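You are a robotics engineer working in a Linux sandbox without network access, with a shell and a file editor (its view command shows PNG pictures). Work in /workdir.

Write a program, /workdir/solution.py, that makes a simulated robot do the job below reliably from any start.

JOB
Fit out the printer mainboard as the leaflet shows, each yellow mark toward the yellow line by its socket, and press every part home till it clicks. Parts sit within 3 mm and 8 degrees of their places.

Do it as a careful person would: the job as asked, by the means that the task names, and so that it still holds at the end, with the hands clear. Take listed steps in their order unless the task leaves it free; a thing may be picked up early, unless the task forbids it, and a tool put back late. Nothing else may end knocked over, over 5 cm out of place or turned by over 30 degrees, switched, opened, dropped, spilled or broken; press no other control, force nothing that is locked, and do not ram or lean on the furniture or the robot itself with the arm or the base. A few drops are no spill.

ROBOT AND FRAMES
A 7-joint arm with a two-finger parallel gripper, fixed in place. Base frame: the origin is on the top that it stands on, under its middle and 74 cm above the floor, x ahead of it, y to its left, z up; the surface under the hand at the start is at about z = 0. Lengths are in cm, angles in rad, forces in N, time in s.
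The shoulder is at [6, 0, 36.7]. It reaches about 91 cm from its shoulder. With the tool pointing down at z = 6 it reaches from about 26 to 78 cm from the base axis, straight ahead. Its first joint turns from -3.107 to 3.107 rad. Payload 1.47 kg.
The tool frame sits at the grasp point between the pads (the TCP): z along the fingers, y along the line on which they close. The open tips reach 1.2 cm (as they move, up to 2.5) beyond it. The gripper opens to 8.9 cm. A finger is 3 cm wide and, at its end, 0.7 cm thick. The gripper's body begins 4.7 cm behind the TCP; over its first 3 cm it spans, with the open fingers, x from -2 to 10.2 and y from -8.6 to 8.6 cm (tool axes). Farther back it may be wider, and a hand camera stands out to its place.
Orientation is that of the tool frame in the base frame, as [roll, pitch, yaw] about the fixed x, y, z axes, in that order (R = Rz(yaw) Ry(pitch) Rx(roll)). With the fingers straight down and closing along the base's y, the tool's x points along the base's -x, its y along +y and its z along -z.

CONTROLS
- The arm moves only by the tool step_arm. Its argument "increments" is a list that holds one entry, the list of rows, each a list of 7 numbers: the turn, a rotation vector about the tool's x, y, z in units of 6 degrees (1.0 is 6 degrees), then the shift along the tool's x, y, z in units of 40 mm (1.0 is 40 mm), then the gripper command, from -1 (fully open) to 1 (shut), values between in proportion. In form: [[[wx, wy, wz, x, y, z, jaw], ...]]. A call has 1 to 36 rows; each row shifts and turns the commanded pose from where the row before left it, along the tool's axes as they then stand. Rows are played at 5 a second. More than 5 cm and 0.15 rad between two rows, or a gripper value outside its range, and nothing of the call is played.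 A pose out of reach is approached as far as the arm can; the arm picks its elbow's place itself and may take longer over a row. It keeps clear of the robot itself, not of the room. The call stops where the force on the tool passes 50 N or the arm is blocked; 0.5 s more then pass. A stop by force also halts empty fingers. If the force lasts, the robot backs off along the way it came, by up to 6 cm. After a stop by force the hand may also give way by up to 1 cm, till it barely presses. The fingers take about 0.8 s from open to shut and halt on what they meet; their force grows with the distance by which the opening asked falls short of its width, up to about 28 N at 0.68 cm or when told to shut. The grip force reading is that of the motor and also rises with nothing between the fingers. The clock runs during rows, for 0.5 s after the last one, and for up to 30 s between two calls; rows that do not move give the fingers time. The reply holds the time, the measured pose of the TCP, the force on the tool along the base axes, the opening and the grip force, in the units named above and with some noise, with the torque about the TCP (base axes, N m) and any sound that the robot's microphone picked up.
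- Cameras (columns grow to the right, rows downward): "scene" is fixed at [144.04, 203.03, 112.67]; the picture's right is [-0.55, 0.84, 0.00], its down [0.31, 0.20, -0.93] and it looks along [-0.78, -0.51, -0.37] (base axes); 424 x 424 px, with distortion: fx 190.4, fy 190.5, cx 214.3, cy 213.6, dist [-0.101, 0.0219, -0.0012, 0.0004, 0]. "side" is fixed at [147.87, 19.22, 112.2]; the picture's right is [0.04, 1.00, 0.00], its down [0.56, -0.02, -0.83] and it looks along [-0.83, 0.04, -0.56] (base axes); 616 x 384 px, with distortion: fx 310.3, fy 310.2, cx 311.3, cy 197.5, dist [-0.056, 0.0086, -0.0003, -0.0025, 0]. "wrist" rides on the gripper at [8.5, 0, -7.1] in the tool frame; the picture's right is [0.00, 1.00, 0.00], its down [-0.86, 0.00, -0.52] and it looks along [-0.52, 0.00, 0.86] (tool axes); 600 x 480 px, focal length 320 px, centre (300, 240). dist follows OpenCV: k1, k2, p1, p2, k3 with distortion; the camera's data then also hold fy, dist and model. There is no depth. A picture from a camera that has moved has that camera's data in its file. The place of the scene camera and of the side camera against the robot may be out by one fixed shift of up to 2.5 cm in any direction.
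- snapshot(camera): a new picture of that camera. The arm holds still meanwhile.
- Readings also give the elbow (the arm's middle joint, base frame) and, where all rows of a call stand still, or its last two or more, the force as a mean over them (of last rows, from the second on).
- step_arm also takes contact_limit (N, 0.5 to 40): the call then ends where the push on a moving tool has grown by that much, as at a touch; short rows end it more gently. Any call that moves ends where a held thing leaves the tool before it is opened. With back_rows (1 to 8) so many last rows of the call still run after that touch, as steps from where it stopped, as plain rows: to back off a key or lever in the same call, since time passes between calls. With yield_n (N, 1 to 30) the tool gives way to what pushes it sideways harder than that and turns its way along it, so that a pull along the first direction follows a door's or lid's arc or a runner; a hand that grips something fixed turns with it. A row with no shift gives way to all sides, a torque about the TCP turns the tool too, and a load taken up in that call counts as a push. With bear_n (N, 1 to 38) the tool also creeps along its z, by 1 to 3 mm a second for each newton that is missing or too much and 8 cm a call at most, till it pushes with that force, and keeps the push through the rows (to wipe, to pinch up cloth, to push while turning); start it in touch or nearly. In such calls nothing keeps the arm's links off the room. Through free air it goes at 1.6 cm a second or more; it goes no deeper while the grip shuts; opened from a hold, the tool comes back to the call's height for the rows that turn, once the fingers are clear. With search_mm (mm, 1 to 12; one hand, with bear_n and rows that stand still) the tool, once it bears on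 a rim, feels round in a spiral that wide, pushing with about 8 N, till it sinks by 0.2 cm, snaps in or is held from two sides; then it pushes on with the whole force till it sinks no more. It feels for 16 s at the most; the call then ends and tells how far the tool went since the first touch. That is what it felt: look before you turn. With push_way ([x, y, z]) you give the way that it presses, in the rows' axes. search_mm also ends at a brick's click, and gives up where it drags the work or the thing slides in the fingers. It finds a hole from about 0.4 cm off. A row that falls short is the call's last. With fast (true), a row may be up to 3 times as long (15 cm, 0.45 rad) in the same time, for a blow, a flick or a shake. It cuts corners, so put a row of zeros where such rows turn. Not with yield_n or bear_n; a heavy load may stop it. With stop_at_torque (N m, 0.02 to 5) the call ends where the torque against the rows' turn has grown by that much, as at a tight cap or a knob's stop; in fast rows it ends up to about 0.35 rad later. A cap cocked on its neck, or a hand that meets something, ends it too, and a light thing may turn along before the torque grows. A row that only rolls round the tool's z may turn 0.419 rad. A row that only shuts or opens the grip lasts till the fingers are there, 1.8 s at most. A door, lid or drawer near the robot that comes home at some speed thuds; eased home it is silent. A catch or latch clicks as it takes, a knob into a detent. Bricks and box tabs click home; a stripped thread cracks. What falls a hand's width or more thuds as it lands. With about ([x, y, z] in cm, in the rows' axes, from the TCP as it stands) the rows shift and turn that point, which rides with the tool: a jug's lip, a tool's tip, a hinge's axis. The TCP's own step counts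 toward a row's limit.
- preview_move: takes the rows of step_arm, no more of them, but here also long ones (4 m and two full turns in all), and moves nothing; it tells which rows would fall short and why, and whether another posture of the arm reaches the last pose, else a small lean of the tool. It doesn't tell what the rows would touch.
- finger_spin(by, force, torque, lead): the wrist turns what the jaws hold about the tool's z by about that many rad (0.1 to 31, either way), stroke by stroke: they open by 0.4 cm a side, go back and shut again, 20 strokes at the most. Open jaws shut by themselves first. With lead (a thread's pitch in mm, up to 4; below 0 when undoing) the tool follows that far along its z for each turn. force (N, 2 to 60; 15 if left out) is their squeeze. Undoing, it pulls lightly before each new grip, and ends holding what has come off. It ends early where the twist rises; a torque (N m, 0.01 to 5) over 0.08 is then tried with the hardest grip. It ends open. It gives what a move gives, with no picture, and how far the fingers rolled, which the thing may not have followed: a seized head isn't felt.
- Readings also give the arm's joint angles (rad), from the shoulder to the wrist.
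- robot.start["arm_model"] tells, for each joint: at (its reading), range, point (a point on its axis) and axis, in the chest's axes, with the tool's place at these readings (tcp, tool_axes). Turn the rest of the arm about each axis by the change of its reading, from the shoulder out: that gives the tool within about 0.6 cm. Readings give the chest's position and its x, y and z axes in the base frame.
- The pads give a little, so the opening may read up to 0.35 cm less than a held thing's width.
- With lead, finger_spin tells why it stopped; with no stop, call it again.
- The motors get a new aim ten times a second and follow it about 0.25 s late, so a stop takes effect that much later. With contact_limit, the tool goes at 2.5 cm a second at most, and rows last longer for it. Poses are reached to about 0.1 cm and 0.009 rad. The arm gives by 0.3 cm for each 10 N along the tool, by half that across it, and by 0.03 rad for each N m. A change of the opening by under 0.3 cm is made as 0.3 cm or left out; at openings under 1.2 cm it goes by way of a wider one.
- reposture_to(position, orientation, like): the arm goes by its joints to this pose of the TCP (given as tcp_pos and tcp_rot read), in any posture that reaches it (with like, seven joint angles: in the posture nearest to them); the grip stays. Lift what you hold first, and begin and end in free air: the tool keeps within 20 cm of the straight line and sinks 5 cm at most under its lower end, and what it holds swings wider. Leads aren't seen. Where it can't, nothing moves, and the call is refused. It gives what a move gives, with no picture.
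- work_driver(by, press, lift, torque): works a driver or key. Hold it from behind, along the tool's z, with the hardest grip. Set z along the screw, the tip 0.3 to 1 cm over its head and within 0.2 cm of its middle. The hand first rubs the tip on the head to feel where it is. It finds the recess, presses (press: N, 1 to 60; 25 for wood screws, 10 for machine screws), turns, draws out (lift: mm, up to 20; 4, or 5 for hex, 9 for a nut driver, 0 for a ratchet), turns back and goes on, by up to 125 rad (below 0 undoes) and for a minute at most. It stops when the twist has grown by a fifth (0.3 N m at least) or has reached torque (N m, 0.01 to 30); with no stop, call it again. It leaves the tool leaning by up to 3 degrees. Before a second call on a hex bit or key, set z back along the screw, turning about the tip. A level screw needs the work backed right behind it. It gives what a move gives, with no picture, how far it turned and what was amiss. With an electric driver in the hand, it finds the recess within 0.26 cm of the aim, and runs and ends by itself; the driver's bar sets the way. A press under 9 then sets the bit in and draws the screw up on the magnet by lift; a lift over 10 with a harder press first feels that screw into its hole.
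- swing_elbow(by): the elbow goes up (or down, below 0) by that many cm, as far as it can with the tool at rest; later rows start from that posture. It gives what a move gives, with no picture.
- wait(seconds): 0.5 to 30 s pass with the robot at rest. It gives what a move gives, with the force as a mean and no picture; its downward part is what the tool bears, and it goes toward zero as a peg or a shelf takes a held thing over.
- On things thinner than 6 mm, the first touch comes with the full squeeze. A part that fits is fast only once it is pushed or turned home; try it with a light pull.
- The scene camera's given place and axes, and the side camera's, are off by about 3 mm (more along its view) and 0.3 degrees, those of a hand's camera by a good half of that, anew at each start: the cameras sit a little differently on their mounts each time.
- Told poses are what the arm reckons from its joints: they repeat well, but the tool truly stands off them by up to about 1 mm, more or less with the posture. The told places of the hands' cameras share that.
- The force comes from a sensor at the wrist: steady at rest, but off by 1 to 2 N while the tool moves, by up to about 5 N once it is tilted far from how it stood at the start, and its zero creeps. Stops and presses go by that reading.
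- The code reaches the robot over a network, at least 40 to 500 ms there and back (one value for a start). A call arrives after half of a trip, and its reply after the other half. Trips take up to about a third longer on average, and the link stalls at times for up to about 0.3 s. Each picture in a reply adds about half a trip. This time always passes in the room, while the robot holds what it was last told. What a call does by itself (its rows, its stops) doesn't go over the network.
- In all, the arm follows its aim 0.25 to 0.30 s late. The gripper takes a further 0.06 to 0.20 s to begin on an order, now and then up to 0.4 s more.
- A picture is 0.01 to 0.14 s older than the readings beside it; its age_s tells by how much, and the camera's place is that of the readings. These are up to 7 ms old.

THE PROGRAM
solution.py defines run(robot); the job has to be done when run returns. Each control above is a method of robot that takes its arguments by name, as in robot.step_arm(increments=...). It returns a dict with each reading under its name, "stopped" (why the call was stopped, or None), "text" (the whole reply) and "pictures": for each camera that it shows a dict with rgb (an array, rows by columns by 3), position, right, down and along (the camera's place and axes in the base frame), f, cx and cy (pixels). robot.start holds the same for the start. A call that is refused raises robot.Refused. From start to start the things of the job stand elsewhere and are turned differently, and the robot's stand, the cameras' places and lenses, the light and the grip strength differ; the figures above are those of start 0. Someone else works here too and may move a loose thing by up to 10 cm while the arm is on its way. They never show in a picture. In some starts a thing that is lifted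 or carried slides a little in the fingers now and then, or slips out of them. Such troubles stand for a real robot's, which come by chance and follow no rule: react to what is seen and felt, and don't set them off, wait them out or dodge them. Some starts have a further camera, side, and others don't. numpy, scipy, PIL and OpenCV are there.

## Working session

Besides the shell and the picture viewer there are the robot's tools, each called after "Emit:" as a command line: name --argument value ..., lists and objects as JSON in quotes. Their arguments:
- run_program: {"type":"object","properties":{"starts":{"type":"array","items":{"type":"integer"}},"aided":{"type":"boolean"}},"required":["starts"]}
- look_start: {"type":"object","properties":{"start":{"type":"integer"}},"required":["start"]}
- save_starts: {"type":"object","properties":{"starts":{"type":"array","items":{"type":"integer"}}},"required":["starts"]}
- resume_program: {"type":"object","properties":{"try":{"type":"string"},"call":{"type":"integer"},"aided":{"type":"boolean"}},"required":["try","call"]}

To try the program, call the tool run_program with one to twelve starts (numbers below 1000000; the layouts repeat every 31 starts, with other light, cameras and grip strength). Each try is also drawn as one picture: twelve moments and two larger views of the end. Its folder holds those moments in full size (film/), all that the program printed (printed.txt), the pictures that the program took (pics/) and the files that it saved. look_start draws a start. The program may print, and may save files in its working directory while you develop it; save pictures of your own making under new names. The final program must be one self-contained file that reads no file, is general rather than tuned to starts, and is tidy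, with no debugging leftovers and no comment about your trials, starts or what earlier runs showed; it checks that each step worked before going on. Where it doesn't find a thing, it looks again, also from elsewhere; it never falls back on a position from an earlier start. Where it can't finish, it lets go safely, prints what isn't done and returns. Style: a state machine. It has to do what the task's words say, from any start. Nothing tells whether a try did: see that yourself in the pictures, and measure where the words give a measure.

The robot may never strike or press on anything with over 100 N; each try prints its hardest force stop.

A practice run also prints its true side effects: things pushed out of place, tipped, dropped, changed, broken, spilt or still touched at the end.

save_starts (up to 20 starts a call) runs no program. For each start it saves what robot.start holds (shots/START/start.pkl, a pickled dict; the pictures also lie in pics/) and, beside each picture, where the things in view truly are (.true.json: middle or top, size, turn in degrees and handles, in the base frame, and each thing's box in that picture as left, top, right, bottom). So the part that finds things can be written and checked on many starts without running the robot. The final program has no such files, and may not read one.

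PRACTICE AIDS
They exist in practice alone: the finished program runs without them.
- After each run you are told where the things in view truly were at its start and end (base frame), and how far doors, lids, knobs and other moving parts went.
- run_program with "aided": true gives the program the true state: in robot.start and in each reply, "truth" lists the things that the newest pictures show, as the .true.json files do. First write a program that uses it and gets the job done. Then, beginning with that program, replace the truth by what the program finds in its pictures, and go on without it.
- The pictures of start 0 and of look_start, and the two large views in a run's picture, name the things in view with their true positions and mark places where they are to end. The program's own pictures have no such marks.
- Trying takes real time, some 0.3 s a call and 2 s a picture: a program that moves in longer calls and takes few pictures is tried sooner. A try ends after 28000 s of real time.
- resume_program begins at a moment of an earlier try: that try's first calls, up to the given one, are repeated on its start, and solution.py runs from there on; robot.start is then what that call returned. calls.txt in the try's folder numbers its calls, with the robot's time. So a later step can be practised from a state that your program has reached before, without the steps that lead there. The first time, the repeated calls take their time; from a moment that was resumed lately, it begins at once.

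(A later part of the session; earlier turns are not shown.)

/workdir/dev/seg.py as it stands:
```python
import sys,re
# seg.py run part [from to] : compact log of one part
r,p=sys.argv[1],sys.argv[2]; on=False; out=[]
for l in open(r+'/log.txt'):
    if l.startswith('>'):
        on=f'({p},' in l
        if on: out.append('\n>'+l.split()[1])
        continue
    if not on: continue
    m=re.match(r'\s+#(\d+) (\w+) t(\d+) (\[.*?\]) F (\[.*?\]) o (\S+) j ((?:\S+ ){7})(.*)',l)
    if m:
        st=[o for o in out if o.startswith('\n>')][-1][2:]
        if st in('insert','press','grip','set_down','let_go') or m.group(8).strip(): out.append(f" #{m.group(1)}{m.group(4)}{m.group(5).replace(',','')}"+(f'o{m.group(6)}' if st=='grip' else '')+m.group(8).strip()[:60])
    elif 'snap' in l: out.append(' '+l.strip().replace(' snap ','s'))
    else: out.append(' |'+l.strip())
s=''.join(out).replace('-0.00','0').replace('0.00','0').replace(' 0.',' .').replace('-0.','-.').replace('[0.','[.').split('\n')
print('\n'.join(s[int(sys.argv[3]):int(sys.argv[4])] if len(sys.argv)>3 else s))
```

```bash
cd /workdir && ls runs | tail -30 && python3 dev/sum.py runs/022_* | cut -c1-420
```

```text
020_start19
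020_start22
020_start28
020_start4
020_start6
020_start8
021_start124
021_start125
021_start126
021_start127
021_start129
021_start131
021_start132
021_start137
021_start149
021_start151
021_start152
021_start153
022_start159
022_start161
022_start164
022_start165
022_start166
022_start167
022_start169
022_start170
022_start171
022_start172
022_start173
022_start174
159 t659 F27 All parts are pressed  2: h0.14 * |4: h-.16 * |10: L *
161 t790 F24 All parts are pressed  10: L>flat L *
164 t625 F26 All parts are pressed  10: L *
165 t684 F29 All parts are pressed  8: h0.16 * |10: L *
166 t740 F26 All parts are pressed  10: L h-.16 *
167 t669 F24 All parts are pressed  10: L *
169 t2075 F28 All parts are pressed  9: Slipped L>flatROUGHx5 L>flat L KitMoved seek_kit L KitMoved seek_kit L KitMoved seek_kit L>flat L KitMoved seek_kit L>flat L KitMoved seek_kit L Slipped L KitMoved seek_kit Slipped L>flat L>foam .05 L * |10: L KitMoved seek_kit L *
170 t718 F30 All parts are pressed  2: h0.14 * |4: h-.18 * |10: L>flat L>flat L *
171 t646 F25 All parts are pressed  10: L * |12: h-.26 *
172 t724 F25 All parts are pressed  10: L *
173 t698 F28 All parts are pressed  4: h-.33 * |6: FORCE54 * |10: L *
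174 t656 F27 All parts are pressed  10: L *
```

```bash
cd /workdir && ls runs/022_start169 && wc runs/022_start169/printed.txt && python3 dev/seg.py runs/022_start169 9 | cut -c1-260 | head -230
```

```text
calls.txt
film
film.png
log.txt
pics
printed.txt
s001_seek_kit.pkl
s002_calibrate.pkl
s003_calibrate.pkl
s004_calibrate.pkl
s005_calibrate.pkl
s006_survey.pkl
s007_survey.pkl
s008_survey.pkl
s009_survey.pkl
s010_survey.pkl
s011_survey.pkl
s012_approach.pkl
s013_align.pkl
s014_approach.pkl
s015_align.pkl
s016_approach.pkl
s017_align.pkl
s018_approach.pkl
s019_align.pkl
s020_approach.pkl
s021_align.pkl
s022_approach.pkl
s023_align.pkl
s024_approach.pkl
s025_align.pkl
s026_approach.pkl
s027_align.pkl
s028_approach.pkl
s029_align.pkl
s030_approach.pkl
s031_locate.pkl
s032_locate.pkl
s033_locate.pkl
s034_locate.pkl
s035_locate.pkl
s036_locate.pkl
s037_locate.pkl
s038_locate.pkl
s039_locate.pkl
s040_locate.pkl
s041_locate.pkl
s042_locate.pkl
s043_locate.pkl
s044_locate.pkl
s045_locate.pkl
s046_locate.pkl
s047_locate.pkl
s048_locate.pkl
s049_locate.pkl
s050_locate.pkl
s051_locate.pkl
s052_locate.pkl
s053_locate.pkl
s054_locate.pkl
s055_locate.pkl
s056_locate.pkl
s057_locate.pkl
s058_locate.pkl
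s059_locate.pkl
s060_locate.pkl
s061_locate.pkl
s062_locate.pkl
s063_locate.pkl
s064_locate.pkl
s065_locate.pkl
s066_locate.pkl
s067_locate.pkl
s068_locate.pkl
s069_locate.pkl
s070_locate.pkl
s071_locate.pkl
s072_locate.pkl
s073_locate.pkl
s074_locate.pkl
s075_locate.pkl
s076_locate.pkl
s077_locate.pkl
s078_locate.pkl
s079_locate.pkl
s080_locate.pkl
s081_locate.pkl
s082_locate.pkl
s083_locate.pkl
s084_locate.pkl
s085_locate.pkl
s086_locate.pkl
s087_locate.pkl
s088_locate.pkl
s089_locate.pkl
s090_locate.pkl
s091_locate.pkl
s092_locate.pkl
s093_locate.pkl
s094_locate.pkl
s095_locate.pkl
s096_locate.pkl
s097_locate.pkl
s098_locate.pkl
s099_locate.pkl
s100_locate.pkl
s101_locate.pkl
s102_locate.pkl
s103_locate.pkl
s104_locate.pkl
s105_locate.pkl
s106_locate.pkl
s107_locate.pkl
s108_locate.pkl
s109_locate.pkl
s110_locate.pkl
s111_locate.pkl
s112_locate.pkl
s113_locate.pkl
s114_locate.pkl
s115_locate.pkl
s116_locate.pkl
s117_locate.pkl
s118_locate.pkl
s119_locate.pkl
s120_locate.pkl
s121_locate.pkl
s122_locate.pkl
s123_locate.pkl
s124_locate.pkl
s125_locate.pkl
s126_locate.pkl
s127_locate.pkl
s128_locate.pkl
s129_locate.pkl
s130_locate.pkl
s131_locate.pkl
s132_locate.pkl
s133_locate.pkl
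s134_locate.pkl
s135_locate.pkl
s136_locate.pkl
s137_locate.pkl
s138_locate.pkl
s139_locate.pkl
s140_locate.pkl
s141_locate.pkl
s142_locate.pkl
s143_locate.pkl
s144_locate.pkl
s145_locate.pkl
s146_locate.pkl
s147_locate.pkl
s148_locate.pkl
s149_locate.pkl
s150_locate.pkl
s151_locate.pkl
s152_locate.pkl
s153_locate.pkl
s154_locate.pkl
s155_locate.pkl
s156_locate.pkl
s157_locate.pkl
s158_locate.pkl
s159_locate.pkl
s160_locate.pkl
s161_locate.pkl
s162_locate.pkl
s163_locate.pkl
s164_locate.pkl
s165_seek_kit.pkl
s166_locate.pkl
s167_locate.pkl
s168_locate.pkl
s169_locate.pkl
s170_seek_kit.pkl
s171_locate.pkl
s172_locate.pkl
s173_seek_kit.pkl
s174_locate.pkl
s175_locate.pkl
s176_locate.pkl
s177_locate.pkl
s178_locate.pkl
s179_locate.pkl
s180_seek_kit.pkl
s181_locate.pkl
s182_locate.pkl
s183_locate.pkl
s184_locate.pkl
s185_locate.pkl
s186_locate.pkl
s187_locate.pkl
s188_locate.pkl
s189_seek_kit.pkl
s190_locate.pkl
s191_locate.pkl
s192_locate.pkl
s193_locate.pkl
s194_locate.pkl
s195_locate.pkl
s196_locate.pkl
s197_locate.pkl
s198_align.pkl
s199_locate.pkl
s200_locate.pkl
s201_locate.pkl
s202_locate.pkl
s203_locate.pkl
s204_locate.pkl
s205_locate.pkl
s206_locate.pkl
s207_align.pkl
s208_locate.pkl
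s209_locate.pkl
s210_locate.pkl
s211_locate.pkl
s212_approach.pkl
s213_align.pkl
s214_locate.pkl
s215_locate.pkl
s216_seek_kit.pkl
s217_locate.pkl
s218_locate.pkl
s219_locate.pkl
s220_locate.pkl
s221_approach.pkl
s222_align.pkl
s223_approach.pkl
s224_align.pkl
s225_approach.pkl
s226_align.pkl
s227_approach.pkl
s228_align.pkl
s229_approach.pkl
s230_align.pkl
s231_review.pkl
s232_review.pkl
solution.py
 1  5 28 runs/022_start169/printed.txt

>approach |plan socket [-5.76 -.05 3.40] close [1 0 0] tip [0 0 .25] lean -0 0 w .56 [1.00 1.00] fall 0 cost .55 #278s30 |kit d [.06 .07 -.02] b [.03 .04 0 0] |sight e1.00 c0.82 g0.5 d [-.02 .07 0 0 0 0] at [-21.85 -5.55 2.45 0 0 -3.14]
>grip #279[-21.78 -5.55 7.68][.0 .0 .3]o1.6 #280[-21.83 -5.54 5.57][.3 -.3 .3]o1.6 #281[-21.82 -5.55 5.15][.2 -.2 .6]o1.6 #282[-21.84 -5.54 5.18][.3 -.4 .8]o0.56
>lift
>carry #285[-5.75 -.08 9.28][.4 -.2 .5]stopped in row 7: the held thing left the tool; the commande |!! Slipped()
>after_slip
>locate #290s31 |kit d [-.06 -.05 -.03] b [.01 -.01 0 -.14] |loose n1 e0.91 c0.93 g1.9 [-4.54 2.36 3.16] z [-.57 -.39 -.72] x [.77 .04 -.64] #293s32 |kit d [0 -.04 .24] b [-.03 .01 .02 .12] #296s33 |kit d [0 .03 -.20] b [.01 .01 -.01 -.14] #299s34 |kit d [.01 
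>judge
>approach |plan flatROUGH [-16.14 -1.55 1.68] close [ 0  1 -1] tip [.04 1.01 1.70] lean 0 0 w 2.39 [1.00 1.00] fall 0 cost 1.53
>grip #302[-5.41 1.00 7.88][.4 -.2 .6]o3.4 #303[-5.40 .96 5.60][.4 -.3 .4]o3.4 #304[-5.43 .96 5.25][.2 .0 .5]o3.4 #305[-5.40 .96 5.23][-.7 -.1 .5]o1.51
>lift
>locate #313s35 |kit d [-.05 0 -.11] b [-.18 -.02 .02 .02] |loose n1 e0.98 c0.92 g1.8 [-4.47 2.66 2.91] z [-1.00 -.03 -.07] x [-.07 -.02 1.00] #317s36 |kit d [-.03 -.02 0] b [-.09 0 .01 -.03] #321s37 |kit d [0 .01 .02] b [.09 0 0 -.01] #325s38 |kit d [0 -.03 .
>judge
>approach |plan flatROUGH [-15.94 -4.46 1.68] close [ 0 -1  1] tip [.16 1.77 1.48] lean 0 0 w 2.37 [.60 1.00] fall 0 cost 2.14
>grip #328[-5.61 1.05 8.12][.2 -.2 .7]o2.99 #329[-5.60 1.04 5.83][.2 -.1 .5]o2.99 #330[-5.59 1.03 5.56][.1 -.3 .5]o2.99 #331[-5.54 1.01 5.55][-2.1 .4 1.0]o1.51
>lift
>locate #339s39 |kit d [.01 -.05 -.08] b [-.07 -.18 -.06 .22] |loose n1 e0.91 c0.93 g1.8 [-4.70 2.65 2.65] z [-1.00 -.07 0] x [0 0 1.00] #343s40 |kit d [0 -.05 .07] b [-.22 .08 .07 -.25] #347s41 |kit d [-.03 .06 -.05] b [.19 -.07 -.05 .34] #351s42 |kit d [.05 
>judge
>approach |plan flatROUGH [-17.07 -1.54 1.68] close [ 0  1 -1] tip [.05 1.73 1.59] lean -8 -8 w 2.39 [.60 1.00] fall .02 cost 2.42
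>grip #570[-5.82 1.34 8.17][.9 -.5 .5]o2.99 #571[-5.79 1.28 6.04][1.7 .9 1.7]o2.99 #572[-5.77 1.30 5.76][2.5 1.5 2.8]o2.99 #573[-5.75 1.30 5.75][3.2 1.4 1.5]o2.99 #574[-5.57 1.37 5.77][-1.6 .9 .5]o1.51
>lift
>locate #582s112 |kit d [-.03 .05 -.03] b [-.04 -.11 -.06 .39] |loose n1 e0.91 c0.92 g1.7 [-4.98 2.59 2.69] z [-1.00 -.05 0] x [0 0 -1.00] #586s113 |kit d [0 -.06 -.01] b [-.22 .07 .07 -.31] #590s114 |kit d [.01 .04 0] b [.19 -.09 -.05 .29] #594s115 |kit d [-.
>judge
>approach |plan flatROUGH [-16.93 -2.46 1.68] close [ 0 -1  1] tip [-.01 1.74 1.56] lean 8 8 w 2.38 [.60 1.00] fall 0 cost 2.40
>grip #624[-6.01 1.22 8.29][.9 -.2 .3]o2.99 #625[-5.96 1.20 6.10][.9 .2 .6]o2.99 #626[-5.96 1.16 5.76][.6 .5 .9]o2.99 #627[-5.95 1.20 5.76][.2 -1.3 .4]o1.51
>lift
>locate #635s124 |kit d [-.03 0 0] b [-.01 -.17 -.07 .32] |loose n1 e0.93 c0.92 g1.6 [-5.18 2.55 2.71] z [-1.00 -.01 0] x [0 0 1.00] #639s125 |kit d [0 -.07 .11] b [-.21 .09 .08 -.25] #643s126 |kit d [-.03 .07 -.10] b [.20 -.03 -.05 .02] #647s127 |kit d [.06 -
>judge
>approach |plan flatROUGH [-16.97 -1.57 1.79] close [ 0  0 -1] tip [-.17 1.62 .84] lean -15 -15 w 2.19 [.60 1.00] fall 0 cost 2.42
>grip #737[-5.73 1.78 8.43][.4 .2 .6]o2.75 #738[-5.71 1.69 6.14][.9 .6 1.0]o2.75 #739[-5.67 1.71 6.02][2.7 1.0 2.4]o2.72 #740[-5.74 1.92 6.17][1.9 -.4 5.4]o1.28
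>lift
>carry
>align
>set_down #744[-16.37 -2.37 5.91][.6 .0 .1] #745[-16.36 -2.34 4.70][.2 .0 .2]
>let_go #746[-16.36 -2.34 4.72][.2 .0 .2] #747[-16.36 -2.34 4.71][.1 .0 .0] #748[-16.35 -2.33 13.07][.2 -.1 .1]
>locate #751s157 |kit d [.01 .01 -.16] b [.48 -.07 -.06 .26] |loose n1 e0.99 c0.83 g2.3 [-16.90 -1.73 1.65] z [-.45 -.89 0] x [0 0 -1.00] |loose n1 e0.65 c0.71 g0.4 [-8.03 -.08 3.26] z [.70 .14 -.70] x [-.13 .99 .07] #755s158 |kit d [.01 -.02 .11] b [.45 .19 0
>judge
>approach |plan flat [-15.81 -2.32 1.68] close [0 1 0] tip [-.10 0 .65] lean 0 0 w 1.88 [1.00 1.00] fall 0 cost 4.28
>grip #769[-17.08 -2.00 6.70][.7 .0 .5]o2.84 #770[-17.00 -2.05 4.43][.6 -.2 .4]o2.84 #771[-17.04 -2.00 4.18][.4 -.1 .4]o2.84 #772[-17.01 -2.02 4.13][.4 -.1 .5]o1.92
>lift
>carry
>align
>set_down #776[-16.22 -1.69 5.37][.4 -.1 .6] #777[-16.22 -1.73 4.05][.4 -.2 .3]
>let_go #778[-16.21 -1.73 4.05][.4 -.2 .3] #779[-16.21 -1.73 4.04][.4 -.2 .4] #780[-16.17 -1.75 12.91][.2 -.1 .1]
>locate #783s161 |kit d [.03 -.08 -.14] b [-.19 -.12 -.02 .34] |loose n1 e1.00 c0.87 g2.5 [-16.15 -1.92 2.01] z [-.49 .87 0] x [0 0 -1.00] #787s162 |kit d [.06 .06 .10] b [-.10 .20 .03 -.09] #792s163 |kit d [.01 -.03 -.14] b [.26 -.07 -.01 -.31] #797s164 |!! K
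>seek_kit #801s165
>locate #804s166 |kit d [-.05 .02 .03] b [.15 -.09 -.06 .13] |loose n1 e1.00 c0.89 g2.6 [-15.72 -1.92 1.62] z [-.50 .87 0] x [0 0 -1.00] #808s167 |kit d [.40 .05 .18] b [-.04 .22 .03 .11] #813s168 |kit d [-.05 -.03 -.23] b [.26 -.08 -.01 -.22] #818s169 |!! Kit
>seek_kit #822s170
>locate #825s171 |kit d [-.06 .07 -.01] b [.07 -.06 -.06 .07] |loose n1 e1.00 c0.89 g2.6 [-15.75 -1.92 1.62] z [-.51 .86 0] x [0 0 -1.00] #829s172 |!! KitMoved()
>seek_kit #833s173
>locate #836s174 |kit d [.01 .07 .05] b [-.08 .07 -.02 .11] |loose n1 e0.98 c0.88 g2.6 [-15.93 -1.92 2.00] z [-.50 .87 0] x [0 0 -1.00] #840s175 |kit d [.15 .04 .20] b [0 0 0 0] #845s176 |kit d [-.09 -.01 -.14] b [.21 .14 .02 -.16] #850s177 |kit d [.15 -.05 .0
>judge
>approach |plan flat [-15.90 -1.88 1.68] close [0 1 0] tip [.10 0 .65] lean -0 -0 w 1.88 [1.00 1.00] fall 0 cost 4.40
>grip #854[-16.24 -1.66 6.69][.1 -.6 .9]o2.92 #855[-16.23 -1.70 4.45][.2 -.4 .6]o2.92 #856[-16.25 -1.71 4.17][.1 -.5 .7]o2.92 #857[-16.24 -1.71 4.16][.2 -.4 .7]o0.0 #858[-16.24 -1.72 4.16][.1 -.5 .7]o1.0
>locate #862s178 |kit d [.01 -.02 -.07] b [.04 -.18 -.02 0] |loose n1 e0.96 c0.91 g2.7 [-21.66 -1.44 1.57] z [-.53 .85 0] x [0 0 -1.00] #866s179 |!! KitMoved()
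>seek_kit #867[-21.44 -1.28 37.32][.0 -.4 .6]{'out of reach, approached as far as the arm can': 'row 10 ( #870s180
>locate #873s181 |kit d [.01 .05 .07] b [.32 .04 -.02 .02] |loose n1 e0.96 c0.91 g2.7 [-21.31 -1.42 1.57] z [-.52 .85 0] x [0 0 -1.00] #877s182 |kit d [.36 0 .08] b [0 0 0 0] #882s183 |kit d [.01 .02 -.02] b [0 0 0 0] #887s184 |kit d [.05 .08 -.02] b [-.01 -.2
>judge
>approach |plan flat [-16.00 -3.63 1.68] close [ 0 -1  0] tip [-.70 0 1.38] lean 38 38 w 1.80 [1.00 1.00] fall 0 cost 7.08
>grip #891[-21.44 -1.98 6.96][.1 -.7 .8]o2.75 #892[-21.48 -1.98 4.68][.3 -.7 .6]o2.75 #893[-21.45 -2.08 4.50][-2.2 1.0 3.7]o2.81 #894[-21.43 -2.09 4.48][-.6 -.3 1.1]o2.81 #895[-21.47 -2.09 4.59][.1 -.7 .9]o1.84
>lift
>carry
>align
>set_down #901[-15.98 -3.42 5.75][-.3 -.3 .8] #902[-16.06 -3.34 4.61][-.3 -.3 3.2]
>let_go #903[-16.05 -3.34 4.61][.1 -.4 1.8] #904[-16.04 -3.35 4.60][-.1 -.3 .9] #905[-15.98 -3.31 13.07][.0 -.4 .8]
>locate #908s185 |kit d [-.06 -.09 -.15] b [.07 .30 -.01 -.19] |loose n1 e1.00 c0.91 g2.6 [-15.96 -3.85 1.68] z [.01 -1.00 -.03] x [.27 .03 -.96] #912s186 |kit d [.06 .01 .13] b [-.04 .17 .03 -.28] #917s187 |kit d [-.01 .01 -.17] b [.25 -.05 -.02 -.33] #922s18
>seek_kit #926s189
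>locate #929s190 |kit d [-.06 .04 0] b [.14 -.05 -.03 .15] |loose n1 e1.00 c0.82 g2.3 [-15.61 -3.84 1.73] z [-.02 -1.00 0] x [0 0 -1.00] #933s191 |kit d [.33 .06 .03] b [-.25 -.20 .01 .41] #938s192 |kit d [-.03 -.03 -.11] b [.49 .31 .01 -.60] #943s193 |kit d [
>judge
>approach |plan socket [-6.02 .20 3.41] close [0 1 0] tip [-1.26 0 -.07] lean 75 -15 w 1.88 [1.00 1.00] fall 0 cost 4.26
>grip #947[-16.04 -5.91 6.04][-.4 -.7 .5]o2.92 #948[-16.01 -5.89 3.89][-.2 -.8 .5]o2.92 #949[-16.01 -5.90 3.61][-.2 -.7 .7]o2.92 #950[-16.01 -5.90 3.61][-.3 -.7 .7]o1.89
>lift #952[-16.09 -5.94 8.31][-.2 -.7 .4]stopped in row 5: the held thing left the tool; the commande |!! Slipped()
>after_slip
>locate #957s194 |kit d [-.04 -.05 -.13] b [.02 -.16 -.02 0] |loose n1 e1.00 c0.82 g2.2 [-16.10 -3.92 1.87] z [.01 -1.00 0] x [0 0 -1.00] #961s195 |kit d [-.02 .10 .15] b [0 0 0 0] #966s196 |kit d [-.03 -.06 -.24] b [.17 .05 .01 -.23] #971s197 |kit d [.06 -.02
>judge
>approach |plan socket [-6.00 .20 3.40] close [0 1 0] tip [-1.26 0 -.07] lean 75 -15 w 1.88 [1.00 1.00] fall 0 cost 4.28
>grip #975[-16.01 -5.92 6.04][-.1 -.6 .5]o2.84 #976[-16.02 -5.92 3.94][-.1 -.5 .6]o2.84 #977[-16.08 -5.93 3.60][-.1 -.6 .6]o2.84 #978[-16.08 -5.93 3.62][-.2 -.7 1.6]o1.89
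>lift
>carry |REFUSED reposture_to it found no way there; nothing moved
>align #987s198 |!! KitMoved()
>seek_kit #988[-7.90 .18 23.02][-.2 -.1 .1]stopped in row 6: the held thing left the tool; the commande |!! Slipped()
>after_slip
>locate #992s199 |kit d [-.14 -.02 -.14] b [-.11 -.23 -.02 .45] |loose n1 e0.80 c0.70 g1.8 [-3.09 -7.94 1.71] z [-.22 -.90 -.36] x [.05 .36 -.93] #996s200 |kit d [.03 .01 .08] b [-.17 .26 .03 -.48] #1001s201 |kit d [0 .04 .10] b [.18 -.08 -.01 -.12] #1006s202 
>judge
>approach |plan flat [-17.18 -1.68 1.68] close [0 1 0] tip [-.15 0 1.44] lean 9 -15 w 1.88 [1.00 1.00] fall .01 cost 5.06
>grip #1010[-3.49 -9.34 6.67][-.2 -.1 .2]o2.87 #1011[-3.50 -9.31 4.53][-.3 -.3 .3]o2.87 #1012[-3.52 -9.34 4.19][-.3 .1 .3]o2.87 #1013[-3.49 -9.34 4.18][-.2 -.2 .6]o1.92
>lift
>carry
>align
>set_down #1017[-16.85 -2.37 5.48][-.2 -.4 .4] #1018[-16.81 -2.42 4.35][-.6 -.1 .8]stopped in row 11: the force on the tool changed by as much 
>let_go #1019[-16.81 -2.42 4.35][-.6 -.1 .7] #1020[-16.82 -2.42 4.35][-.2 .0 .4] #1021[-16.81 -2.39 12.97][-.5 .0 .0]
>locate #1024s203 |kit d [.06 -.06 -.03] b [.18 -.15 -.01 .48] |loose n1 e1.00 c0.90 g2.5 [-17.09 -1.99 1.49] z [.49 -.87 0] x [0 0 -1.00] #1028s204 |kit d [0 .13 .13] b [-.30 -.17 0 .27] #1033s205 |kit d [-.02 -.11 -.21] b [.53 .07 .02 .36] #1038s206 |kit d [
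>judge
>approach |plan foam [-21.87 -5.47 2.45] close [0 1 0] tip [-1.12 0 .19] lean 60 -30 w 1.88 [1.00 1.00] fall .13 cost 4.94
>grip #1042[-16.19 -3.77 6.53][-.6 -.5 .3]o2.92 #1043[-16.15 -3.69 4.31][-.4 -.5 .6]o2.92 #1044[-16.16 -3.68 4.05][-.5 -.6 .4]o2.92 #1045[-16.16 -3.69 4.04][-.3 -.6 .4]o1.92
>lift
>carry
>align #1052s207 |kit d [-.06 .02 -.09] b [0 0 0 0] |sight e0.63 c0.68 g1.9 d [0 0 .04 0 0 0] at [-21.82 -5.48 6.47 -.01 0 -3.14] |held -.06 e0.6
>insert #1053[-19.55 -5.48 6.16][-.1 -.6 .1] #1054[-19.49 -5.47 5.55][-.3 -.4 .2] #1055[-19.51 -5.50 5.24][-.1 -.5 .2] #1056[-19.52 -5.50 5.02][-.4 -.4 .1] #1057[-19.51 -5.47 4.88][-.5 -.2 1.3] #1058[-19.48 -5.47 4.87][.4 .0 3.3] |push .05 click False F [.40 0
>let_go #1059[-19.48 -5.47 4.88][-.9 -.1 2.8] #1060[-19.44 -5.49 4.83][-.5 -.4 .5] #1061[-19.47 -5.55 12.98][-.4 -.4 .4]
>locate #1064s208 |kit d [.06 -.10 -.05] b [.13 -.11 -.01 -.18] |loose n1 e1.00 c0.85 g0.6 [-21.80 -5.37 2.82] z [-.02 .01 1.00] x [-1.00 .01 -.02] #1068s209 |kit d [-.01 .15 .10] b [-.19 -.25 0 .22] #1072s210 |kit d [-.02 -.06 -.15] b [0 0 0 0] #1076s211 |kit
>judge
>approach |plan socket [-5.80 .17 3.41] close [1 0 0] tip [0 0 .25] lean 0 0 w .56 [1.00 1.00] fall 0 cost .55 #1080s212 |kit d [0 .06 .05] b [.04 -.38 0 .50] |sight e1.00 c0.82 g0.5 d [.02 .03 0 0 0 0] at [-21.84 -5.51 2.44 0 0 3.13]
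>grip #1081[-21.90 -5.49 7.72][-.4 -.1 .4]o1.6 #1082[-21.84 -5.49 5.42][-.5 .0 .5]o1.6 #1083[-21.83 -5.49 5.18][-.5 -.1 .5]o1.6 #1084[-21.83 -5.49 5.17][-.5 .0 .3]o0.56
>lift
>carry
>align #1089s213 |kit d [0 0 0] b [-.32 .11 0 -.04] |sight e0.83 c0.28 g-.0 d [0 0 -.05 0 0 0] at [-5.75 -.31 6.67 0 -.01 0] |held .10 e0.8
>insert #1090[-6.05 -.20 7.35][-.4 -.2 .3] #1091[-6.13 -.13 7.14][-.7 .0 1.6]stopped in row 3: the force on the tool changed by as much a #1092[-6.13 -.16 7.10][-.6 .1 4.7] #1093[-6.02 -.03 7.01][-.3 -2.2 6.2] #1094[-6.07 -.04 6.94][-1.0 -1.5 8.1] #1095[-6.04 
>let_go #1098[-5.94 -.15 6.51][1.7 -1.8 -.3] #1099[-5.90 -.22 6.52][-.4 -.1 .3] #1100[-5.82 -.26 12.89][-.7 -.1 .2]
>check
>next_part
```

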